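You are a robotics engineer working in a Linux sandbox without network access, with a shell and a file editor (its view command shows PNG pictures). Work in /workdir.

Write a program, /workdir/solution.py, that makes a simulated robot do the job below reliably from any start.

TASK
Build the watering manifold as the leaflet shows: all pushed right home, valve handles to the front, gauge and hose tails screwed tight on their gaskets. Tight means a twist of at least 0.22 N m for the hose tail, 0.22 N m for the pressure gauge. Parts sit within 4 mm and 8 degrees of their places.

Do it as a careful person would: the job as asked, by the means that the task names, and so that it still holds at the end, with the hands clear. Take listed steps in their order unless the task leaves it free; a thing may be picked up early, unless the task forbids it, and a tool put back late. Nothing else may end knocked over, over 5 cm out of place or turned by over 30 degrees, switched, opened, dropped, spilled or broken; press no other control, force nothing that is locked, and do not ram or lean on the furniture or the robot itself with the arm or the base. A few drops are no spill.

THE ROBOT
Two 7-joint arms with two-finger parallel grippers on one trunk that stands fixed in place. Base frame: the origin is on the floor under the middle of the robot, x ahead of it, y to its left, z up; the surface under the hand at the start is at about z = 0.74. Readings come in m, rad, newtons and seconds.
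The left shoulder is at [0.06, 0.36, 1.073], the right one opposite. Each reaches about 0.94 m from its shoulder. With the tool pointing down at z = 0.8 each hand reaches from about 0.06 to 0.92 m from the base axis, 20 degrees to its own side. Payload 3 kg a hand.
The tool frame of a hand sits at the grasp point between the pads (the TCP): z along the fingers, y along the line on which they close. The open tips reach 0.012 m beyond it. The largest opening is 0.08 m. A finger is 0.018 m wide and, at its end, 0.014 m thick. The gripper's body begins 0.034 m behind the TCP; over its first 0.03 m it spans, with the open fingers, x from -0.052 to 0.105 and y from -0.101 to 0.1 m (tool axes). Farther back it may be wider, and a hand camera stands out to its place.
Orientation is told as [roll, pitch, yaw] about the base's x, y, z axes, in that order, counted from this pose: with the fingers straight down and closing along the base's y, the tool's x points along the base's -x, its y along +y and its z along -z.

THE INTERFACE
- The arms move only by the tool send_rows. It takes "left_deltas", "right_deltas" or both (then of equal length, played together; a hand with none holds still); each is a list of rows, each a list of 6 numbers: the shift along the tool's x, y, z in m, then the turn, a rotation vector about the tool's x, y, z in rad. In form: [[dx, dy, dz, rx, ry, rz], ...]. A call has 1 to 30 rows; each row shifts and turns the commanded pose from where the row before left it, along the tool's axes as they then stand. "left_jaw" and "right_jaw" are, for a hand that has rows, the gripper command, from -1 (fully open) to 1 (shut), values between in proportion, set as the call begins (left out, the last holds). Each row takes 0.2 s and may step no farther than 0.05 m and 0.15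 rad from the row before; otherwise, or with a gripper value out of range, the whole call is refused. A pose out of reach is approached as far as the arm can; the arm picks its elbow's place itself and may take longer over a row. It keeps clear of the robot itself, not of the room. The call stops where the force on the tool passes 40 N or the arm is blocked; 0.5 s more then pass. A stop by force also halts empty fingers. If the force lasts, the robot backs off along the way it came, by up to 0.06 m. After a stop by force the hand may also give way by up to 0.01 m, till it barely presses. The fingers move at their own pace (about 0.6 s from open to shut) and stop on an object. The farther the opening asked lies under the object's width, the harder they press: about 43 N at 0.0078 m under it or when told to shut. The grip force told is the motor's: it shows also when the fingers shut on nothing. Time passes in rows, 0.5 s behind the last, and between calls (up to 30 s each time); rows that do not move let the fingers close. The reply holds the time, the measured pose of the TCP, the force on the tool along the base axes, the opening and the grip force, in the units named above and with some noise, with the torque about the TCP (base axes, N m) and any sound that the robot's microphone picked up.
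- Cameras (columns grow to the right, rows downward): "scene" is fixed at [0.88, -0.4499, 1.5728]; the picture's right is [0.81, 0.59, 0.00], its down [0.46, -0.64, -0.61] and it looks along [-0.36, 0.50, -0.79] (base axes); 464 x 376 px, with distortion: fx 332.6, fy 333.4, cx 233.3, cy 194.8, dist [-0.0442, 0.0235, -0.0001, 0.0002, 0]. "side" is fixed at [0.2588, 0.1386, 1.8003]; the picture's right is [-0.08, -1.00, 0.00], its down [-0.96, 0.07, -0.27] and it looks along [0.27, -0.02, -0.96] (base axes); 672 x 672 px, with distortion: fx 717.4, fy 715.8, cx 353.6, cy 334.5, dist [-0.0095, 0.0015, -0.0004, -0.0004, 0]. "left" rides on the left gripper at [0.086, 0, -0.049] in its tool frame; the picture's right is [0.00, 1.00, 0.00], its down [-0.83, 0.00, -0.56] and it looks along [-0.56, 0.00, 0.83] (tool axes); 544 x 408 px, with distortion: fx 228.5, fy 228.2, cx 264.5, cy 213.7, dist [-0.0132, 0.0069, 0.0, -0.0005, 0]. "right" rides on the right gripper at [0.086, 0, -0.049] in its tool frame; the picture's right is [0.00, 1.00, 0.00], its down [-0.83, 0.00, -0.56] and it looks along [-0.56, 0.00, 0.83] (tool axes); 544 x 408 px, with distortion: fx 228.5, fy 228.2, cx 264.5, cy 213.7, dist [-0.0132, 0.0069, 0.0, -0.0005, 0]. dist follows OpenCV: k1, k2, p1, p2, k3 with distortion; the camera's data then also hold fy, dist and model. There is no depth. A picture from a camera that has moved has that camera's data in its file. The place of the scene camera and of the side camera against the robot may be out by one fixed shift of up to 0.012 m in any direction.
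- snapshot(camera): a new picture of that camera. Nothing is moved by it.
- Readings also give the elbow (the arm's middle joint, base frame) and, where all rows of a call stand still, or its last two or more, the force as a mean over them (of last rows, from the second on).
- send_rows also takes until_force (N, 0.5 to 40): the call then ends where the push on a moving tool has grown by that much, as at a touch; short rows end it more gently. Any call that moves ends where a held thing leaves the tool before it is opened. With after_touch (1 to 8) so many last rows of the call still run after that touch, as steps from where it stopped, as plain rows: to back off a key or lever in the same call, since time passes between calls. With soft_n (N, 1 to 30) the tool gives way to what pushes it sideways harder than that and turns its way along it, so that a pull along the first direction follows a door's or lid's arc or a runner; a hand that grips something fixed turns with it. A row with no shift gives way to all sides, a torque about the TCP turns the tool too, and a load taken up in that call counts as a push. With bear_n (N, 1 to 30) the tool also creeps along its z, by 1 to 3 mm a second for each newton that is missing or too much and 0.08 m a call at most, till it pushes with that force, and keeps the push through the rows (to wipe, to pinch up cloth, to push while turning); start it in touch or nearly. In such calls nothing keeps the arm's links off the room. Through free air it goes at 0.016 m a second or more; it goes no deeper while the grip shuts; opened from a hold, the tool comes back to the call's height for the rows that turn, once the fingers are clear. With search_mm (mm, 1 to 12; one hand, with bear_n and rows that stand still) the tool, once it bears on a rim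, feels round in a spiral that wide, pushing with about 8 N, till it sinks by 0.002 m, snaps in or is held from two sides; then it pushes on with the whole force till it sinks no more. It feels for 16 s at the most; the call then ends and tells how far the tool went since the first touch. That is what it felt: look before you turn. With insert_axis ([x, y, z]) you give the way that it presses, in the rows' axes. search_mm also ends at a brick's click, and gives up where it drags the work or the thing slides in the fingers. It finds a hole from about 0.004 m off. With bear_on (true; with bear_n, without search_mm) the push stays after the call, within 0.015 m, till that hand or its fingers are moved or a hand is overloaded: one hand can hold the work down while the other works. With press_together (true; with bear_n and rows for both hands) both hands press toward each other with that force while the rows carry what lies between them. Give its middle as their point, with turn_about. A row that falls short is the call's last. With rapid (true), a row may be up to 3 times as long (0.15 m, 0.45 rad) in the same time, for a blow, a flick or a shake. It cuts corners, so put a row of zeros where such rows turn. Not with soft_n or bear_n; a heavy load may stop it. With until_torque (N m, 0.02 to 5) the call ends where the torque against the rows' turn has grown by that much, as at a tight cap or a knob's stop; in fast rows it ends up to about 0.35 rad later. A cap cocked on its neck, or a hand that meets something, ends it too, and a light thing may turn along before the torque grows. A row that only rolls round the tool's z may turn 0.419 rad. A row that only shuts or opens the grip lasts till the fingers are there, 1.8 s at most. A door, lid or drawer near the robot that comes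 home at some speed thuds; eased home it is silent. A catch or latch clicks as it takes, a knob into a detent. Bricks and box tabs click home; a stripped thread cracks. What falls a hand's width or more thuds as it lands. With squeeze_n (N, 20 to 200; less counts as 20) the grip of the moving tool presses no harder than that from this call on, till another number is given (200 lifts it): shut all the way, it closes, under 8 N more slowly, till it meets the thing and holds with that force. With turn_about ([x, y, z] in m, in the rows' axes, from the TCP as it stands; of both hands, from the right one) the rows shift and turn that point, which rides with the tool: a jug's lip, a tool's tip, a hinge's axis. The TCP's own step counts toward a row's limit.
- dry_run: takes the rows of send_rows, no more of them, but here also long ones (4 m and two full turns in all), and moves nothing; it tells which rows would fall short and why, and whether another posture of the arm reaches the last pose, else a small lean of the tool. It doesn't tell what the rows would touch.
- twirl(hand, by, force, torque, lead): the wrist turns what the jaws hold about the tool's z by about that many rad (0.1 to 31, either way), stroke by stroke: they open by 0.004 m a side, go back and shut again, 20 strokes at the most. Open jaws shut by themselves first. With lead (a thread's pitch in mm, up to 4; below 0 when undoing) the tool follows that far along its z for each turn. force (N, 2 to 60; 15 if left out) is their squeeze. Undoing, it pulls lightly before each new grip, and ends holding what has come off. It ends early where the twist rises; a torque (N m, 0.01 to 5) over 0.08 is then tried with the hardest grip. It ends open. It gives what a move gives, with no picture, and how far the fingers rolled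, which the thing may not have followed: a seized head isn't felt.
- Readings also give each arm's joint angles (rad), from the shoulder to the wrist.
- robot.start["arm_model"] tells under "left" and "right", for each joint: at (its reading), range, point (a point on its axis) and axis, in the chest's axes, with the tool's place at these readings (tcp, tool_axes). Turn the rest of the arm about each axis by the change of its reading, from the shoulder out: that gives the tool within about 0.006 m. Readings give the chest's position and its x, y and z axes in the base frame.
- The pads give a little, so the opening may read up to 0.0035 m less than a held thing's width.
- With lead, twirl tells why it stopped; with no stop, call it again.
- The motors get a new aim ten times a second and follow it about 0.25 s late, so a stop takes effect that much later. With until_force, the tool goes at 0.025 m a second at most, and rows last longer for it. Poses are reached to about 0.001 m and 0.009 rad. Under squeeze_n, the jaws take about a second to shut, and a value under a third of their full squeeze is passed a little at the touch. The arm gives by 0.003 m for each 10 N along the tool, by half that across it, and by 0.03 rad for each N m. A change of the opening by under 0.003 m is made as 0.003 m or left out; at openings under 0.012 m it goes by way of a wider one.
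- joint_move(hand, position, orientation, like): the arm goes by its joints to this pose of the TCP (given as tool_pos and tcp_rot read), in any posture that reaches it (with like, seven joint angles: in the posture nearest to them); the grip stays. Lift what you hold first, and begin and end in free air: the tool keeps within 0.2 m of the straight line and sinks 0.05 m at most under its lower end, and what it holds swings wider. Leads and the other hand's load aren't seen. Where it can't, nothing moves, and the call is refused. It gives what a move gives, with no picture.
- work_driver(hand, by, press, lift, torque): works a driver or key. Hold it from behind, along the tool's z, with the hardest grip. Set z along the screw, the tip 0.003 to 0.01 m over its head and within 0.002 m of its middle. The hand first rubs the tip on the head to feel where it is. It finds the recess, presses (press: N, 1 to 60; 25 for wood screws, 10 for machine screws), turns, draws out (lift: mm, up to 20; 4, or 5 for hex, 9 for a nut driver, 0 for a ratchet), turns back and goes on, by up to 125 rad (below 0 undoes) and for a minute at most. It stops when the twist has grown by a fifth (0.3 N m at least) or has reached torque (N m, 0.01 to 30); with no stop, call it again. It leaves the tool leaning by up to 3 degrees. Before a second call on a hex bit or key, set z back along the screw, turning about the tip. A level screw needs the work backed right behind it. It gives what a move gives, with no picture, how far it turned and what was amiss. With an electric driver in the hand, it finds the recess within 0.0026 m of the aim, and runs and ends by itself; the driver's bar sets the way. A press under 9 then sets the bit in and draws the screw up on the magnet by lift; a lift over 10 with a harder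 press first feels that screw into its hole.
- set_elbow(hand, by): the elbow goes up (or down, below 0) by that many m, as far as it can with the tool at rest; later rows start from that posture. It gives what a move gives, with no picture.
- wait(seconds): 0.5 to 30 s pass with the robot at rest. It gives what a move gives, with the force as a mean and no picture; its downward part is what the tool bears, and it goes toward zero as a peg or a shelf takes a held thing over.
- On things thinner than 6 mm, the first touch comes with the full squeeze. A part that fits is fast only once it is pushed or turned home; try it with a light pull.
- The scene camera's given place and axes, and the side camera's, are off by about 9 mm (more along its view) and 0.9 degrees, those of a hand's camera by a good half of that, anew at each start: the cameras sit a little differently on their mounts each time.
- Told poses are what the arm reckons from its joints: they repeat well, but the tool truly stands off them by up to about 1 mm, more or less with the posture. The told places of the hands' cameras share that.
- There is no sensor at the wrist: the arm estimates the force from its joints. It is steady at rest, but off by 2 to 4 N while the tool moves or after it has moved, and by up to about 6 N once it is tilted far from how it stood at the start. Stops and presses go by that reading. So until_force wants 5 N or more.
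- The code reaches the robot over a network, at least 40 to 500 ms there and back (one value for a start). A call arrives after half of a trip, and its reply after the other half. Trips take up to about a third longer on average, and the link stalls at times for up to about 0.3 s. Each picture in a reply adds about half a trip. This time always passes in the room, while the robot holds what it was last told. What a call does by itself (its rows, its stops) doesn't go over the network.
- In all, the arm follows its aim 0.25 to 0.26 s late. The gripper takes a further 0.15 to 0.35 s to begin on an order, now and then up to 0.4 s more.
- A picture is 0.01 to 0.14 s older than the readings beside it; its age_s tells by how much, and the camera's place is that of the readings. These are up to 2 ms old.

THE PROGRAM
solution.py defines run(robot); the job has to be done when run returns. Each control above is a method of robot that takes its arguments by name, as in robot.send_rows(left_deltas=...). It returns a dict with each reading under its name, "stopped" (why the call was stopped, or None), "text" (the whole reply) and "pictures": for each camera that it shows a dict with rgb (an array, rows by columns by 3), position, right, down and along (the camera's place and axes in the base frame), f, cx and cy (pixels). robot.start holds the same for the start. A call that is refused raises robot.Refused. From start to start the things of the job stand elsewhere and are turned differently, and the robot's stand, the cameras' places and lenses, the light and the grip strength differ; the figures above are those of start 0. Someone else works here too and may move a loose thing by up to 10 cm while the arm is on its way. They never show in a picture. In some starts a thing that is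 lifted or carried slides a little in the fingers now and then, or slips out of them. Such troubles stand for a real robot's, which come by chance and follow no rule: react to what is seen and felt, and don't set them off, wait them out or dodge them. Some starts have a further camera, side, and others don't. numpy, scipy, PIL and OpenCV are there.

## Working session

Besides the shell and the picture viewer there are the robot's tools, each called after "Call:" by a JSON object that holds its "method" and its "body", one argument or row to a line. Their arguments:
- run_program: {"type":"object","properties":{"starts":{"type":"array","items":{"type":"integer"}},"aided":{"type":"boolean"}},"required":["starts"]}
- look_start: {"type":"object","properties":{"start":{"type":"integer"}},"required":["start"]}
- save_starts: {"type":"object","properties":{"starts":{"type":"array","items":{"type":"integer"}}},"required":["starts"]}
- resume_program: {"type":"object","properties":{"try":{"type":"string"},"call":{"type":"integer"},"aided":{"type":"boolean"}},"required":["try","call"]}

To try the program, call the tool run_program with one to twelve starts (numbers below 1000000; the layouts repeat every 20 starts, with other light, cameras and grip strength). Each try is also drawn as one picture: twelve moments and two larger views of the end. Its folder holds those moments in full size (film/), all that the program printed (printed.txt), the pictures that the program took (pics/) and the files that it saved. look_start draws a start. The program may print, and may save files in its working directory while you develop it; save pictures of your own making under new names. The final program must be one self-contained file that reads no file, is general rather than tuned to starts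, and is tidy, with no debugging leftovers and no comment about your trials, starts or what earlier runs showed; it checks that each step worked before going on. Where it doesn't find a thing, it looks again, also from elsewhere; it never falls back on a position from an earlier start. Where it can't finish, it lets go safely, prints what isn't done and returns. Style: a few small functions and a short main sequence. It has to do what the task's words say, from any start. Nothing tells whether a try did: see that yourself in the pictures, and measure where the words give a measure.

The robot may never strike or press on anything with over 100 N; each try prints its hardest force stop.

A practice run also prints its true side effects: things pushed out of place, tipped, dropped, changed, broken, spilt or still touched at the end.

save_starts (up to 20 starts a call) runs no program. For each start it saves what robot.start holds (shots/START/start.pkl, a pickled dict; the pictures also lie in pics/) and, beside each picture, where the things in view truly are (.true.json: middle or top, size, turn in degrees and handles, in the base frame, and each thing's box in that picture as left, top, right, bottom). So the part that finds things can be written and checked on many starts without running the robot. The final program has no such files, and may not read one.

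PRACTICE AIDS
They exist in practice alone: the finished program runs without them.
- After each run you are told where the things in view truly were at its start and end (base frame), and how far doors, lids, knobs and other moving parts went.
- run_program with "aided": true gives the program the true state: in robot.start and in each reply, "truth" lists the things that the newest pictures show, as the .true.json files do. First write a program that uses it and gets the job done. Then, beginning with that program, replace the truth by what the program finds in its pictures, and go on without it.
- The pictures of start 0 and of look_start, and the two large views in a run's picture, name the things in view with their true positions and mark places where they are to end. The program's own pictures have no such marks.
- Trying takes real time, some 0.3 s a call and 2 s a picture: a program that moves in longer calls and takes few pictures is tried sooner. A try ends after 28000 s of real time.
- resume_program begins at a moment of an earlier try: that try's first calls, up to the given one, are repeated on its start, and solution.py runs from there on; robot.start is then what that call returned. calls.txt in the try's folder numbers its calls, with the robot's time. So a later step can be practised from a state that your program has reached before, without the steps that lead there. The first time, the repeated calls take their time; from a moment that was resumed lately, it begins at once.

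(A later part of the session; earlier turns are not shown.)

```bash
cd /workdir && wc -l src/*.py && cat src/a_head.py src/b_shapes.py src/c_view.py
```

```text
   69 src/a_head.py
  150 src/b_shapes.py
  150 src/c_view.py
  158 src/d_arm.py
  147 src/e_find.py
   82 src/f_bench.py
  202 src/g_plan.py
  162 src/h_look.py
  272 src/i_work.py
   56 src/j_main.py
 1448 total
"""Builds the watering manifold with two arms, guided by the two hand cameras."""
import itertools
from contextlib import contextmanager, suppress
from dataclasses import dataclass, replace

import cv2
import numpy as np
from scipy.ndimage import distance_transform_edt, map_coordinates
from scipy.optimize import least_squares
from scipy.spatial import cKDTree
from scipy.spatial.transform import Rotation

TABLE = 0.74
X, Y, UP = np.eye(3)
deg = np.radians


class Trouble(Exception):
    """A step did not work."""


def turn(vector):
    return Rotation.from_rotvec(vector).as_matrix()


def unit(vectors):
    return vectors / (np.linalg.norm(vectors, axis=-1, keepdims=True) + 1e-12)


def wrap(angle):
    return (angle + np.pi) % (2 * np.pi) - np.pi


@dataclass(eq=False)
class Pose:
    pos: np.ndarray
    rot: np.ndarray

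    def __matmul__(self, other):
        """Chains two poses, or carries points from this frame into its parent."""
        if isinstance(other, Pose):
            return Pose(self @ other.pos, self.rot @ other.rot)
        return np.asarray(other) @ self.rot.T + self.pos

    def inverse(self):
        return Pose(-self.pos @ self.rot, self.rot.T)

    def moved(self, shift):
        return Pose(self.pos + shift, self.rot)

    def raised(self, level):
        """The pose, lifted to that height if it is lower."""
        return self.moved(UP * max(level - self.pos[2], 0))

    @property
    def axis(self):
        return self.rot[:, 2]

    @property
    def tilt(self):
        return np.arccos(np.clip(self.rot[2, 2], -1, 1))

    @property
    def yaw(self):
        return np.arctan2(self.rot[1, 0], self.rot[0, 0])


def frame(x=0.0, y=0.0, z=0.0, yaw=0.0, pitch=0.0):
    return Pose(np.array([x, y, z]), turn(UP * yaw) @ turn(Y * pitch))
# ---------------------------------------------------------------- shapes of the parts

class Turned:
    """A turned solid, given by its section: (radius, height) corners in mm, anticlockwise."""
    CELL, MARGIN, SIDES = 0.00025, 0.02, 32

    def __init__(self, colour, section, place=frame()):
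        self.colour, self.place = colour, place
        self.section = np.array(section) / 1000
        self.low = self.section[:, 1].min() - self.MARGIN
        cells = (self.section - [0, self.low]) / self.CELL
        solid = np.zeros((cells.max(0) + self.MARGIN / self.CELL).astype(int)[::-1], np.uint8)
        cv2.fillPoly(solid, [np.round(cells).astype(np.int32)], 1)
        outside, inside = distance_transform_edt(1 - solid), distance_transform_edt(solid)
        self.depth = (outside - np.maximum(inside - 1, 0)) * self.CELL
        reach, top = self.section.max(0)
        self.corners = place @ list(itertools.product((-reach, reach), (-reach, reach), (self.low + self.MARGIN, top)))

    def distance(self, points):
        p = self.place.inverse() @ points
        cells = np.stack([p[..., 2] - self.low, np.hypot(p[..., 0], p[..., 1])]) / self.CELL
        return map_coordinates(self.depth, cells, order=0, mode='nearest')

    def edges(self):
        """Rows of point, direction, the normals of the two faces that meet there, and sharpness."""
        def spun(vector, shift=0.0):
            angle = (np.arange(self.SIDES) + shift) * 2 * np.pi / self.SIDES
            return np.c_[vector[0] * np.cos(angle), vector[0] * np.sin(angle), np.full(self.SIDES, vector[1])]

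        steps = np.roll(self.section, -1, 0) - self.section
        normals = unit(steps[:, ::-1] * [1, -1])
        rows = []
        for corner, step, normal, before in zip(self.section, steps, normals, np.roll(normals, 1, 0)):
            if corner[0] > 0 and before[0] * normal[1] > before[1] * normal[0]:
                rows.append((spun(corner), spun([1, 0], self.SIDES / 4), spun(before), spun(normal),
                             before @ normal < 0.6))
            count = int(abs(step[1]) / 0.003) if corner[0] > 0 else 0
            for part in (np.arange(count) + 0.5) / max(count, 1):
                rows.append((spun(corner + part * step), spun(unit(step)), spun(normal, -0.5), spun(normal, 0.5), False))
        rot = self.place.rot.T
        return np.vstack([np.c_[self.place @ p, t @ rot, a @ rot, b @ rot, np.full(self.SIDES, sharp)]
                          for p, t, a, b, sharp in rows])


class Slab:
    """A box between two corners in mm."""

    def __init__(self, colour, low, high):
        self.colour, self.corners = colour, np.array([low, high]) / 1000

    def distance(self, points):
        beyond = np.maximum(self.corners[0] - points, points - self.corners[1])
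        return np.linalg.norm(np.maximum(beyond, 0), axis=-1) + np.minimum(beyond.max(-1), 0)

    def edges(self):
        rows, middle, half = [], self.corners.mean(0), np.ptp(self.corners, axis=0) / 2
        for along, first, second in ((X, Y, UP), (X, -Y, UP), (Y, X, UP), (Y, -X, UP)):
            for step in np.arange(0.003 - half @ along, half @ along, 0.005):
                rows.append(np.r_[middle + half * (first + second) + step * along, along, first, second, 1])
        return np.array(rows)


class Shape:
    """Coloured pieces, with their edges and with sample points inside, on and around them."""

    def __init__(self, *pieces):
        self.pieces = pieces
        self.edges = np.vstack([piece.edges() for piece in pieces])
        corners = np.vstack([piece.corners for piece in pieces])
        spans = zip(corners.min(0) - 0.012, corners.max(0) + 0.012)
        grid = np.stack(np.meshgrid(*[np.arange(a, b, 0.003) for a, b in spans]), -1)
        grid += np.random.default_rng(0).uniform(-0.0015, 0.0015, grid.shape)
        depth = self.distance(grid)
        beside = np.minimum.accumulate(depth, axis=2) > 0.005

        def some(chosen, count):
            return np.random.default_rng(0).permutation(grid[chosen])[:count]

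        inner, hues = (depth < -0.0005) & (depth > -0.008), self.colours(grid)
        self.inside = np.vstack([some(inner & (hues == hue), 90) for hue in np.unique(hues[inner])])
        self.around, self.skin = some(beside & (depth < 0.01), 150), some((depth < 0.0002) & (depth > -0.002), 1500)

    def colours(self, points):
        """The paint of the piece that is nearest to each point."""
        nearest = np.argmin([piece.distance(points) for piece in self.pieces], axis=0)
        return np.array([HUES[piece.colour] for piece in self.pieces])[nearest]

    def distance(self, points):
        return np.min([piece.distance(points) for piece in self.pieces], axis=0)

    def contour(self, eye):
        """Points and directions of the outline and the creases that are seen from eye."""
        sight = unit(eye - self.edges[:, :3])
        first, second = [(self.edges[:, k:k + 3] * sight).sum(1) > 0 for k in (6, 9)]
        shown = (first != second) | (first & (self.edges[:, 12] > 0))
        edges, sight = self.edges[shown], sight[shown]
        rays = edges[:, None, :3] + sight[:, None] * np.geomspace(0.0005, 0.08, 24)[:, None]
        edges = edges[self.distance(rays).min(1) > -0.0005]
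        return edges[:, :3], edges[:, 3:6]


def tube(colour, radius, low, high, bore=0.0, place=frame()):
    mouth = [(bore, high), (bore, high - 2), (0, high - 2)] if bore else [(0, high)]
    return Turned(colour, [(0, low), (radius, low), (radius, high), *mouth], place)


def valve(colour):
    body = [(0, 0), (15.7, 0), (15.7, 15), (19.2, 24), (20.5, 31), (20.7, 44), (19.5, 52), (17.8, 62), (13, 62),
            (13, 76), (8.8, 76), (8.8, 74), (0, 74)]
    return Shape(Turned('grey', body), tube(colour, 11.3, 18, 30.5, place=frame(z=0.0375, pitch=deg(90))),
                 tube(colour, 5.8, 13.5, 65, place=frame(x=0.0355)))


# Log colour of each paint against the table's: the two ends of its run of (red/green, blue/green),
# the spread beside that run, and the range of its lightness.
PAINTS = {
    'table': ((-0.12, -0.09), (0.07, 0.045), 0.035, (-1.5, 0.8)),
    'white': ((0.19, 0.1), (0.29, 0.24), 0.035, (-0.7, 1.5)),
    'grey': ((0.08, 0.17), (0.24, 0.33), 0.04, (-1.1, 0.3)),
    'black': ((0.15, 0.15), (0.4, 0.05), 0.12, (-3.0, -1.4)),
    'wood': ((0.44, 0.0), (0.52, -0.19), 0.045, (-0.8, 0.8)),
    'orange': ((0.95, -0.2), (1.2, -1.0), 0.11, (-1.4, 0.6)),
    'red': ((1.1, 0.12), (1.8, 0.05), 0.11, (-1.4, 0.6)),
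    'yellow': ((0.46, -0.38), (0.45, -2.4), 0.08, (-1.4, 0.6)),
    'blue': ((-0.05, 0.6), (-0.33, 0.95), 0.11, (-1.4, 0.6)),
}
HUES = {name: k for k, name in enumerate(PAINTS)}
SOCKETS = (0.1425, 0.0475, -0.0475, -0.1425)  # along the manifold, from the brass end
PEGS = [frame(y=y, z=0.0207) for y in (0.0975, 0.0325, -0.0325, -0.0975)]
PIPE = frame(z=0.036, yaw=deg(90), pitch=deg(90))
SHAPES = {
    'manifold': Shape(tube('grey', 15.7, -189, 190, place=PIPE), tube('white', 13, -216, -189, place=PIPE),
                      tube('yellow', 17.6, 190, 210.5, place=PIPE), Slab('wood', (-40, -199.5, 0), (40, 199.5, 11.7)),
                      *[tube('grey', 15.7, 36, 82.5, 13.1, frame(y=y)) for y in SOCKETS]),
    'peg strip': Shape(Slab('wood', (-30, -130, 0), (30, 130, 8)),
                       *[tube('wood', r, -12.7, top, place=peg) for peg in PEGS for r, top in ((12.3, 1), (16.3, -1.8))]),
    'stop end': Shape(Turned('grey', [(13.2, 0), (15.8, 0), (15.8, 24.5), (14, 27.5), (0, 27.5), (0, 24), (13.2, 24)])),
    'riser': Shape(tube('white', 13, 0, 70, 10.4)),
    'red valve': valve('red'),
    'blue valve': valve('blue'),
    'yellow valve': valve('yellow'),
    'adaptor': Shape(tube('grey', 15.7, 0, 22), tube('grey', 17.8, 22, 36), tube('grey', 13, 36, 50, 8.8)),
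    'gasket': Shape(Turned('black', [(15 + 2.4 * np.cos(a), 2 * np.sin(a)) for a in np.arange(8) * np.pi / 4])),
    'hose tail': Shape(Turned('orange', [(13.7, 0), (16.8, 0), (16.8, 15), (7.8, 15), (7.9, 36), (7.1, 42.6),
                                         (4.6, 42.6), (4.6, 12), (13.7, 12)])),
    'gauge': Shape(tube('yellow', 16.8, 0, 16), tube('black', 24.9, 23.5, 43.7), tube('white', 22.7, 40, 44)),
}
# Tilt and roll, in degrees, of the parts that have fallen over.
LYING = {'end': [(90, 0), (180, 0)], 'riser': [(90, 0)], 'valve': [(90, 70), (90, -70)], 'adaptor': [(90, 0), (180, 0)],
         'tail': [(112, 0)], 'gauge': [(70, 0), (180, 0)]}
# ---------------------------------------------------------------- pictures

def hand_boxes(opening):
    """The hand as boxes in the tool frame, the fingers first."""
    boxes = []
    for side in (-1, 1):
        for thick, back, front in ((0.015, -0.009, 0.012), (0.026, -0.034, -0.009)):
            near, far = sorted(side * (opening / 2 + np.array([0, thick])))
            boxes.append([(-0.0095, near, back), (0.0095, far, front)])
    return np.array(boxes + [[(-0.022, -0.101, -0.1), (0.022, 0.101, -0.034)],
                             [(-0.034, -0.101, -0.15), (0.034, 0.101, -0.06)],
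                             [(-0.052, -0.017, -0.08), (-0.02, 0.017, -0.044)],
                             [(0.02, -0.016, -0.1), (0.11, 0.016, -0.047)],
                             [(-0.046, -0.046, -0.26), (0.046, 0.046, -0.1)]])


def corners(boxes):
    return np.array([corner for box in boxes for corner in itertools.product(*box.T)])


def log_colour(rgb):
    r, g, b = np.moveaxis(np.log(rgb + 4), -1, 0)
    return np.stack([(r + g + b) / 3, r - g, b - g], -1)


class Camera:
    """What is learnt about a hand camera: how it sits on its mount and how it shows the table's green."""

    def __init__(self):
        self.mount, self.green = np.zeros(6), None

    def learn_green(self, views):
        spots = np.array(list(itertools.product(np.arange(0.32, 0.75, 0.01), np.arange(-0.4, 0.5, 0.01), [TABLE])))
        seen = np.vstack([log_colour(v.sample(v.rgb, v.project(spots[v.shows(spots)]))) for v in views])
        tint = seen[:, 1] + seen[:, 2]
        self.green = np.median(seen[tint < np.percentile(tint, 85)], axis=0)


class View:
    """A picture from a hand camera."""

    def __init__(self, picture, camera, tool, opening):
        self.picture, self.camera = picture, camera
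        u, _, vt = np.linalg.svd(np.stack([picture['right'], picture['down'], picture['along']], 1))
        self.told = Pose(np.array(picture['position']), u @ vt)
        self.rgb = cv2.GaussianBlur(picture['rgb'].astype(np.float32), (0, 0), 0.8)
        self.tones = self.rgb @ np.float32([[0.33, -1.2, 0.8], [0.34, 2.4, 0.0], [0.33, -1.2, -0.8]])
        self.tool, self.opening, self.cached = tool, opening, {}

    @property
    def pose(self):
        return self.told @ Pose(self.camera.mount[3:], turn(self.camera.mount[:3]))

    def project(self, points):
        p, lens = self.pose.inverse() @ points, self.picture
        x, y = [np.clip(p[..., k] / np.maximum(p[..., 2], 1e-3), -3, 3) for k in (0, 1)]
        k1, k2, p1, p2, k3 = lens['dist']
        r = x * x + y * y
        gain = 1 + np.minimum(r, 3) * (k1 + np.minimum(r, 3) * k2)
        return np.stack([lens['f'] * (x * gain + 2 * p1 * x * y + p2 * (r + 2 * x * x)) + lens['cx'],
                         lens['fy'] * (y * gain + p1 * (r + 2 * y * y) + 2 * p2 * x * y) + lens['cy']], -1)

    @staticmethod
    def sample(image, pixels):
        if pixels.size == 0:
            return np.zeros(pixels.shape[:-1] + image.shape[2:], np.float32)
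        grid = pixels.astype(np.float32).reshape(len(pixels), -1, 2)
        return cv2.remap(image, grid, None, cv2.INTER_LINEAR).reshape(pixels.shape[:-1] + image.shape[2:])

    def open_view(self):
        """1 where the hand itself is not in the way."""
        key = ('open', *self.camera.mount)
        if key not in self.cached:
            mask = np.ones(self.rgb.shape[:2], np.float32)
            for box in hand_boxes(self.opening)[:5]:
                pixels = self.project(self.tool @ corners([box]))
                cv2.fillConvexPoly(mask, cv2.convexHull(np.round(pixels).astype(np.int32)), 0)
            size = 7 if self.camera.mount.any() else 31
            self.cached[key] = cv2.erode(mask, np.ones((size, size)), borderValue=0)
        return self.cached[key]

    def shows(self, points):
        return self.sample(self.open_view(), self.project(points)) > 0.99

    def paints(self):
        """For each pixel, how likely each paint is. A thin dark line counts as black, however blurred."""
        if 'paints' not in self.cached:
            colour, like = log_colour(self.rgb) - self.camera.green, []
            for first, last, spread, lightness in PAINTS.values():
                run, tint = np.subtract(last, first), colour[..., 1:] - first
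                beside = tint - np.clip(tint @ run / (run @ run), 0, 1)[..., None] * run
                beyond = colour[..., 0] - np.clip(colour[..., 0], *lightness)
                like.append((1 + (beside ** 2).sum(-1) / spread ** 2 / 6 + (beyond / 0.35) ** 2) ** -4)
            dip = cv2.morphologyEx(colour[..., 0], cv2.MORPH_BLACKHAT, np.ones((9, 9)))
            line = np.clip(dip / 0.4 - 0.5, 0, 1)
            shares = like / (sum(like) + 0.01) * (1 - line)
            shares[HUES['black']] += line
            self.cached['paints'] = np.moveaxis(shares, 0, -1).astype(np.float32, order='C')
        return self.cached['paints']

    def edges_near(self, points, directions, reach):
        """The picture's edges within reach (pixels) of a contour: pixel, normal and strength of each."""
        pixels = self.project(points)
        along = unit(self.project(points + directions * 0.0005) - pixels)
        normals = along[:, ::-1] * [1, -1]
        offsets = np.arange(-reach - 1.5, reach + 1.6, 0.5)
        lines = pixels[:, None] + offsets[:, None] * normals[:, None]
        tones = sum(self.sample(self.tones, lines + k * along[:, None]) for k in (-1, 0, 1)) / 3
        slope = np.linalg.norm(tones[:, 4:] - tones[:, :-4], axis=-1) / (tones[..., 0].mean(1, keepdims=True) + 25)
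        left, middle, right = slope[:, :-2], slope[:, 1:-1], slope[:, 2:]
        offsets = offsets[3:-3]
        peaks = np.minimum(middle, 0.25) * ((middle >= left) & (middle > right)) * np.exp(-0.5 * (offsets / reach) ** 2)
        best = (np.arange(len(points)), peaks.argmax(1))
        fine = 0.25 * (left - right)[best] / np.minimum((left + right - 2 * middle)[best], -1e-6)
        found = pixels + (offsets[best[1]] + np.clip(fine, -0.25, 0.25))[:, None] * normals
        return found, normals, np.where(peaks[best] > 0, np.clip(middle[best] / 0.12 - 0.25, 0, 1), 0)


def fit_edges(views, shapes, place, values, spread, reaches=(4, 3, 2, 1.5)):
    """Adjusts values till the shapes, at the poses that place(values) gives, lie on the pictures' edges.

    spread tells how far off each value may be. Returns the values and the share of the contours that was met.
    """
    first = np.array(values, float)
    steps, met = np.zeros(len(first)), 0.0
    for reach in reaches:
        matches = []
        for (k, pose), view in itertools.product(enumerate(place(first + steps * spread)), views):
            points, directions = shapes[k].contour(pose.inverse() @ view.pose.pos)
            shown = view.shows(pose @ points)
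            if shown.sum() > 5:
                matches.append((view, k, points[shown],
                                *view.edges_near(pose @ points[shown], directions[shown] @ pose.rot.T, reach)))
        if not matches:
            break
        weights = np.concatenate([match[-1] for match in matches])

        def misses(steps):
            poses = place(first + steps * spread)
            return np.concatenate([((view.project(poses[k] @ points) - found) * normals).sum(1)
                                   for view, k, points, found, normals, _ in matches])

        def residuals(steps):
            miss = misses(steps) / (0.25 * reach)
            return np.r_[np.sign(miss) * np.sqrt(weights * np.log1p(miss ** 2)), steps]

        steps = least_squares(residuals, steps, max_nfev=12).x
        met = np.mean(weights * (np.abs(misses(steps)) < 1))
    place(first + steps * spread)
    return first + steps * spread, met
```

```bash
cd /workdir && cat src/d_arm.py src/e_find.py src/f_bench.py
```

```text
# ---------------------------------------------------------------- arms

DOWN = Pose(np.zeros(3), np.diag([-1.0, 1.0, -1.0]))
OPEN = 0.08


def hand(position, yaw=0.0, pitch=0.0):
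    """A pose of the tool. Its fingers close level; a positive pitch lifts its camera."""
    return frame(*position, yaw, pitch) @ DOWN


def rotation_between(first, second):
    return Rotation.from_matrix(second @ np.swapaxes(first, -1, -2)).as_rotvec()


def apart(first, second):
    return np.linalg.norm(first.pos - second.pos) + 0.3 * np.linalg.norm(rotation_between(first.rot, second.rot))


class Linkage:
    """The kinematics of one arm, for many postures at once."""

    def __init__(self, model, chest):
        self.at, self.range = np.array(model['at']), np.array(model['range']).T
        self.points, self.axes = chest @ model['point'], unit(np.array(model['axis']) @ chest.rot.T)
        self.tool = chest @ Pose(np.array(model['tcp']), Rotation.from_matrix(np.transpose(model['tool_axes'])).as_matrix())

    def forward(self, angles):
        """The tool's position and rotation, and a point and the direction of each joint's axis."""
        rot, shift, points, axes = np.tile(np.eye(3), (len(angles), 1, 1)), 0, [], []
        for point, axis, angle in zip(self.points, self.axes, (angles - self.at).T):
            points.append(rot @ point + shift)
            axes.append(rot @ axis)
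            rot = rot @ turn(np.outer(angle, axis))
            shift = points[-1] - rot @ point
        return rot @ self.tool.pos + shift, rot @ self.tool.rot, np.stack(points, 1), np.stack(axes, 1)

    def solve(self, poses):
        """Joint angles, elbow up, for each pose, and their slack to the limits (below 0: out of reach)."""
        goal, facing = np.array([p.pos for p in poses]), np.array([p.rot for p in poses])
        wrist, middle = goal - 0.2 * facing[..., 2] - self.points[0], self.range.mean(0)
        angles, freedom = np.tile([0.0, 0.3, 0.0, 2.0, 0.0, 0.85, 0.0], (len(poses), 1)), np.arange(7) != 2
        angles[:, 0] = self.axes[0, 2] * np.arctan2(wrist[:, 1], wrist[:, 0])
        _, rot, _, axes = self.forward(angles)
        angles[:, 6] = (rotation_between(rot, facing) * axes[:, 6]).sum(1)
        for _ in range(20):
            position, rot, points, axes = self.forward(angles)
            error = np.c_[goal - position, 0.3 * rotation_between(rot, facing)]
            rates = np.concatenate([np.cross(axes, position[:, None] - points), 0.3 * axes], -1) * freedom[:, None]
            push = np.linalg.solve(np.swapaxes(rates, 1, 2) @ rates + 1e-4 * np.eye(6), error[..., None])
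            step = (rates @ push)[..., 0]
            angles = wrap(angles + step / np.maximum(np.abs(step).max(1, keepdims=True) / 0.3, 1) - middle) + middle
        slack = np.minimum(angles - self.range[0], self.range[1] - angles)
        slack[:, 3] = np.minimum(slack[:, 3], angles[:, 3] - 0.5)
        return angles, np.where(np.linalg.norm(error, axis=1) < 0.001, slack.min(1), -1)


class Arm:
    """One arm with its gripper and camera. The arms share one dict of the newest readings."""

    def __init__(self, robot, name, readings):
        self.robot, self.name, self.readings = robot, name, readings
        self.side, self.camera = (1 if name == 'left' else -1), Camera()
        chest = Pose(np.array(readings['chest position']), np.transpose(readings['chest axes']))
        self.linkage = Linkage(readings['arm_model'][name], chest)
        self.aim, self.load = self.pose, None  # the commanded pose, and the plan for the thing that is held

    def read(self, what):
        return np.array(self.readings[f'{self.name}_{what}'])

    @property
    def pose(self):
        return Pose(self.read('tool_pos'), Rotation.from_euler('xyz', self.read('tcp_rot')).as_matrix()) @ DOWN

    def ask(self, control, **arguments):
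        try:
            return getattr(self.robot, control)(**arguments)
        except self.robot.Refused as refusal:
            raise Trouble(f'{control} was refused: {refusal}') from refusal

    def call(self, control, **arguments):
        """Uses a control that leaves the tool at a pose of its own; returns why it stopped, if it did."""
        self.readings.update(self.ask(control, **arguments))
        self.aim = self.pose
        return self.readings['stopped'] or ''

    def rows(self, poses):
        steps = [a.inverse() @ b for a, b in zip([self.aim] + poses, poses)]
        return [np.r_[step.pos, Rotation.from_matrix(step.rot).as_rotvec()].tolist() for step in steps]

    def follow(self, poses, opening=None, **options):
        """Plays one row for each pose, and goes on if a held thing has only slid. Tells whether the tool got there."""
        if opening is not None:
            options[f'{self.name}_jaw'] = float(np.clip(1 - 2 * opening / OPEN, -1, 1))
        slides = 0
        while poses:
            part, poses = poses[:30], poses[30:]
            stopped = self.call('send_rows', **{f'{self.name}_deltas': self.rows(part)}, **options)
            if 'left the tool' in stopped and self.read('width') > 0.02 and slides < 5:
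                poses, slides = part[np.argmin([apart(self.aim, pose) for pose in part]):] + poses, slides + 1
                continue
            shift, twist = self.aim.pos - part[-1].pos, rotation_between(part[-1].rot, self.aim.rot)
            if stopped or np.linalg.norm(shift) > 0.004 or np.linalg.norm(twist) > 0.04:
                return False
            self.aim = Pose(part[-1].pos + shift / 2, turn(twist / 2) @ part[-1].rot)
        return True

    def try_move(self, goal, pace=0.04, **options):
        """Goes straight to goal, by at most pace a row."""
        shift, twist = goal.pos - self.aim.pos, rotation_between(self.aim.rot, goal.rot)
        count = int(max(np.linalg.norm(shift) / pace, np.linalg.norm(twist) / 0.13)) + 1
        return self.follow([Pose(self.aim.pos + shift * part, turn(twist * part) @ self.aim.rot)
                            for part in np.arange(1, count + 1) / count], **options)

    def move(self, goal, pace=0.04, **options):
        if not self.try_move(goal, pace, **options):
            raise Trouble(f'the {self.name} hand did not get there: {self.readings["stopped"] or "it fell short"}')

    def settle(self, goal, within=0.0004):
        """Corrects the position till it is as close as asked."""
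        self.move(goal, 0.01)
        for _ in range(8):
            if np.linalg.norm(self.pose.pos - goal.pos) > within:
                self.move(goal)

    def jaws(self, opening, **options):
        self.follow([self.aim], opening, **options)
        return float(self.read('width'))

    def route(self, goal):
        """A path to goal that the joints can follow, and the posture, elbow up, in which it ends."""
        (posture,), _ = self.linkage.solve([goal])
        positions, rots, _, _ = self.linkage.forward(np.linspace(self.read('joint angles'), posture, 200))
        positions[:, 2] = np.linspace(self.aim.pos[2], goal.pos[2], 200)
        turns = np.linalg.norm(rotation_between(rots[:-1], rots[1:]), axis=1)
        rows = np.cumsum(np.maximum(np.linalg.norm(np.diff(positions, axis=0), axis=1) / 0.035, turns / 0.11))
        inner = [Pose(positions[k], rots[k]) for k in np.searchsorted(rows, np.arange(1, rows[-1]))]
        return [self.aim, *inner, goal], posture

    def swing(self, path, posture, opening=None):
        """Follows a route through free air; where the arm gets tangled, it ends the way by its joints."""
        if self.follow(path[1:], opening) and np.abs(self.read('joint angles') - posture).max() < 0.9:
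            return
        if self.readings['stopped']:
            raise Trouble(f'the {self.name} hand was stopped on its way: {self.readings["stopped"]}')
        goal = path[-1]
        self.try_move(self.aim.raised(1.08))
        self.call('joint_move', hand=self.name, position=goal.raised(1.08).pos.tolist(), like=posture.tolist(),
                  orientation=Rotation.from_matrix(goal.rot @ DOWN.rot).as_euler('xyz').tolist())
        self.move(goal)

    def reaches(self, path):
        """Asks the robot whether the tool can go straight from pose to pose."""
        return 'short' not in self.ask('dry_run', **{f'{self.name}_deltas': self.rows(path)})['text']

    def look(self):
        picture = self.ask('snapshot', camera=self.name)['pictures'][self.name]
        return View(picture, self.camera, self.pose, float(self.read('width')))
# ---------------------------------------------------------------- finding things

@dataclass(eq=False)
class Thing:
    name: str
    pose: Pose
    mounted: bool = False  # on the manifold, finished or not
    fitted: bool = False

    @property
    def shape(self):
        return SHAPES[self.name]

    @property
    def middle(self):
        return self.pose @ self.shape.inside.mean(0)

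    @property
    def skin(self):
        return self.pose @ self.shape.skin


class Evidence:
    """For each small cell of the space over the table: how much of each paint the views see in it."""
    CELL, LOW, COUNT, RIM = 0.004, np.array([0.16, -0.6, TABLE + 0.002]), (200, 330, 21), 70

    def __init__(self, views):
        self.ground = self.LOW + np.moveaxis(np.indices((*self.COUNT[:2], 1)), 0, -1)[:, :, 0] * self.CELL
        layers = []
        for level in range(self.COUNT[2]):
            points, seen, count = self.ground + UP * level * self.CELL, 0, 0.3
            for view in views:
                pixels = view.project(points)
                shown = view.sample(view.open_view(), pixels)[..., None]
                seen, count = seen + shown * view.sample(view.paints(), pixels), count + shown
            layers.append(np.moveaxis(seen / count, -1, 0))
        self.paint = np.pad(np.stack(layers, 1), [(0, 0), (0, 0), (self.RIM,) * 2, (self.RIM,) * 2])
        self.paint[HUES['table']] = np.minimum(self.paint[HUES['table']] / 0.3, 1)  # a few views tell that a cell is empty
        self.empty = self.paint[HUES['table'], :, self.RIM:-self.RIM, self.RIM:-self.RIM] > 0.5
        _, patches = cv2.connectedComponents(self.empty[0].astype(np.uint8))
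        self.bare = patches == np.bincount(patches[self.empty[0]], minlength=1).argmax()

    def mean(self, points, colours):
        """The mean of those paints at those points, for each shift of the points over the table."""
        cells = np.round((points - UP * self.LOW[2]) / self.CELL).astype(int) + [self.RIM, self.RIM, 0]
        kept = (points[:, 2] > TABLE) & (cells[:, 2] < self.COUNT[2])
        return sum(self.paint[colour, z, x:x + self.COUNT[0], y:y + self.COUNT[1]]
                   for (x, y, z), colour in zip(cells[kept], colours[kept])) / kept.sum()

    def scores(self, shape, pose):
        own, beside = [self.mean(pose @ points, shape.colours(points)) for points in (shape.inside, shape.around)]
        hollow, free = [self.mean(pose @ points, np.full(len(points), HUES['table']))
                        for points in (shape.inside, shape.around)]
        return own - 0.4 * beside + 0.5 * (free - hollow)

    def candidates(self, name, poses, others):
        """Likely places for such a thing that are clear of the others, with their scores, the best first."""
        scores = np.array([self.scores(SHAPES[name], pose) - 0.1 * (pose.axis[2] < 0.9) for pose in poses])
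        scores *= distance_transform_edt(~self.bare) * self.CELL < 0.06
        axes = np.array([pose.axis for pose in poses])
        for _ in range(200):
            choice, *cell = np.unravel_index(scores.argmax(), scores.shape)
            spot, score = self.ground[tuple(cell)], scores.max()
            if score < 0.3:
                return
            thing = Thing(name, poses[choice].moved(spot * [1, 1, 0]))
            near = [range(max(k - 3, 0), min(k + 4, count)) for k, count in zip(cell, self.COUNT)]
            scores[np.ix_(axes @ axes[choice] > 0.7, *near)] = 0
            if not any(overlap(thing, other) for other in others):
                yield score, thing


def overlap(thing, other):
    return np.mean(other.shape.distance(other.pose.inverse() @ thing.pose @ thing.shape.inside) < 0.001) > 0.08


def likeness(thing, views):
    """The share of a thing's place that has the thing's colours in the views."""
    points, shares = thing.pose @ thing.shape.inside, []
    for view in views:
        paints = view.sample(view.paints(), view.project(points))
        shares += list(paints[np.arange(len(points)), thing.shape.colours(thing.shape.inside)][view.shows(points)])
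    return np.mean(shares) if shares else 0.0


def resting_poses(name):
    """The ways in which a part may rest on the table with its middle over the origin, upright first."""
    shape, yaws = SHAPES[name], np.arange(12) * np.pi / 6
    poses = [frame(yaw=yaw) for yaw in (yaws if 'valve' in name else [0])]
    for tilt, roll in LYING.get(name.split()[-1], []):
        poses += [frame(yaw=yaw, pitch=deg(tilt)) @ frame(yaw=deg(roll)) for yaw in (yaws if tilt < 180 else [0])]
    return [grounded(shape, pose.moved(-(pose @ shape.inside.mean(0)))) for pose in poses]


def grounded(shape, pose):
    return pose.moved(UP * (TABLE - (pose @ shape.edges[:, :3])[:, 2].min()))


def nudged(pose, values):
    """The pose after a shift and a turn about its own origin, in base axes."""
    return Pose(pose.pos + values[:3], turn(values[3:]) @ pose.rot)


def calibrate(arm, views, things):
    """Finds how the arm's camera sits on its mount, and with it the true places of things that stand on the table."""
    def place(values):
        arm.camera.mount = values[:6]
        return [nudged(thing.pose, np.r_[x, y, 0, 0, 0, yaw]) for thing, (x, y, yaw) in zip(things, values[6:].reshape(-1, 3))]

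    spread = np.r_[[0.01] * 3, [0.006] * 3, [0.008, 0.008, 0.04] * len(things)]
    values, met = fit_edges(views, [thing.shape for thing in things], place, np.r_[arm.camera.mount, 0 * spread[6:]],
                            spread, (14, 11, 8, 6, 4, 3, 2, 1.5, 1.5))
    for thing, pose in zip(things, place(values)):
        thing.pose = pose
    return met


def refine(thing, views, reaches=(4, 3, 2, 1.5), spread=(0.004, 0.004, 0, 0, 0, 0.3)):
    """Lays a thing on the edges in the views that show it best. Returns the share of its contours that was met."""
    def place(values):
        return [Pose(middle + values[:3], turn(values[3:])) @ thing.pose.moved(-middle)]

    upright = thing.pose.axis[2] > 0.9
    middle = thing.pose.pos if upright else thing.middle
    spread = np.multiply(spread, [1, 1, 1, 1, 1, thing.name.endswith(('valve', 'strip')) or not upright])
    views = sorted(views, key=lambda view: np.linalg.norm(view.pose.pos - middle) + (not view.shows(thing.middle[None])[0]))[:6]
    values, met = fit_edges(views, [thing.shape], place, np.zeros(6), spread, reaches)
    thing.pose = place(values)[0]
    return met


def search(name, count, evidence, views, others, level):
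    """Rated guesses for count such parts at that level over the table. One that doesn't rest plainly may lean on something."""
    others, poses = list(others), [pose.moved(UP * level) for pose in resting_poses(name)]
    for score, thing in itertools.islice(evidence.candidates(name, poses, others), count + 5):
        met = refine(thing, views)
        if thing.pose.tilt < 0.1 and score + met > 1.5:
            others.append(thing)
            count -= 1
        else:
            leaning = replace(thing)
            freely = refine(leaning, views, (8, 6, 4, 3, 2, 1.5), (0.004, 0.004, 0.004, 0.15, 0.15, 0.3))
            if freely > met + 0.1:
                thing, met = leaning, freely
        yield score + met, thing
        if not count:
            return
# ---------------------------------------------------------------- the table and what stands on it

# The parts in the leaflet's order, each with its place on the manifold.
LEAFLET = [('stop end', frame(y=-0.194, z=0.036, yaw=deg(-90), pitch=deg(90))),
           *[('riser', frame(y=y, z=0.055)) for y in SOCKETS],
           *[(name, frame(y=y, z=0.101, yaw=np.pi))
             for name, y in zip(('red valve', 'blue valve', 'yellow valve', 'adaptor'), SOCKETS)],
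           *[('gasket', frame(y=y, z=z)) for y, z in zip(SOCKETS, (0.165, 0.165, 0.165, 0.139))],
           *[('hose tail', frame(y=y, z=0.1665)) for y in SOCKETS[:3]],
           ('gauge', frame(y=SOCKETS[3], z=0.1405))]


class Bench:
    """The two arms and what is known about the table: its fixtures, the parts, and clutter that is in the way."""

    def __init__(self, robot):
        readings = dict(robot.start)
        self.arms = [Arm(robot, name, readings) for name in ('left', 'right')]
        self.fixtures, self.parts, self.surveys, self.calibrated = [], [], 0, False
        self.clutter = self.spots = np.zeros((0, 3))

    def other(self, arm):
        return self.arms[arm is self.arms[0]]

    def loose(self, name=None):
        return [part for part in self.parts if not part.fitted and name in (None, part.name)]

    def points(self, without=()):
        """Points on everything that a hand could touch."""
        return np.vstack([self.clutter] + [thing.skin for thing in self.fixtures + self.parts if thing not in without])

    def find_fixtures(self, evidence, known=()):
        """Finds the manifold, unless it is known, and the strip of pegs, roughly."""
        found = list(known)
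        for name, yaws in (('manifold', range(-20, 21, 2)), ('peg strip', range(-90, 90, 4)))[len(found):]:
            _, thing = next(evidence.candidates(name, [frame(z=TABLE, yaw=deg(yaw)) for yaw in yaws], found), (0, None))
            if thing is None:
                raise Trouble(f'the {name} is not in sight')
            found.append(thing)
        self.fixtures = found

    def find_parts(self, evidence, views):
        """Finds the loose parts: gaskets on their pegs, bright parts, dull ones, and then any that lie on a board."""
        self.parts = [part for part in self.parts if part.mounted]
        rings = [Thing('gasket', self.fixtures[1].pose @ peg) for peg in PEGS]
        self.parts += [ring for ring in rings if darkness(ring, views) > 0.4]
        wanted = [name for name, _ in LEAFLET]
        for part in self.parts:
            if part.name in wanted:
                wanted.remove(part.name)
        for level, dull in itertools.product((0, 0.01), (False, True)):
            rated = [guess for name in sorted(set(wanted)) if dull == (name in ('adaptor', 'stop end', 'gasket'))
                     for guess in search(name, wanted.count(name), evidence, views, self.fixtures + self.parts, level)]
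            for rating, thing in sorted(rated, key=lambda pair: -pair[0]):
                if rating > 1 and thing.name in wanted and not any(overlap(thing, part) for part in self.parts):
                    wanted.remove(thing.name)
                    self.parts.append(thing)

    def map_table(self, evidence):
        """Notes the spots of bare table. Whatever else hides the table is clutter, as tall as a leaning leaflet."""
        ground, empty, bare = evidence.ground, evidence.empty, evidence.bare
        self.spots, self.clutter = ground[distance_transform_edt(bare) * evidence.CELL > 0.05][::7], np.zeros((0, 3))
        known = cKDTree(self.points()[:, :2]).query(ground[..., :2], distance_upper_bound=0.03)[0] < 1
        hidden = np.maximum.accumulate(bare, axis=0) & ~bare & ~known
        hidden = cv2.morphologyEx(hidden.astype(np.uint8), cv2.MORPH_OPEN, np.ones((5, 5)))
        slope = 0.05 + 1.8 * cv2.dilate(np.cumsum(hidden, axis=0) * evidence.CELL, np.ones((1, 21)))
        heights = hidden * np.where(empty.any(0), empty.argmax(0) * evidence.CELL + 0.01, np.minimum(slope, 0.28))
        shell = [(heights > z) & (cv2.erode(heights, np.ones((7, 7))) < z + 0.012) for z in np.arange(24) * 0.012]
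        self.clutter = np.vstack([ground[::3, ::3][layer[::3, ::3]] + UP * k * 0.012 for k, layer in enumerate(shell)])


def darkness(ring, views):
    """How much darker a gasket's place is than the wood beside it, in the median view."""
    angles = np.arange(24) * np.pi / 12
    circle = np.c_[np.cos(angles), np.sin(angles), 0 * angles]
    shares = []
    for view in views:
        if view.shows(ring.pose @ (circle * 0.02)).all():
            own, peg = [np.median(view.sample(view.rgb, view.project(ring.pose @ (circle * radius + UP * 0.001))))
                        for radius in (0.015, 0.006)]
            shares.append(1 - own / max(peg, 1))
    return np.median(shares) if shares else 0
```

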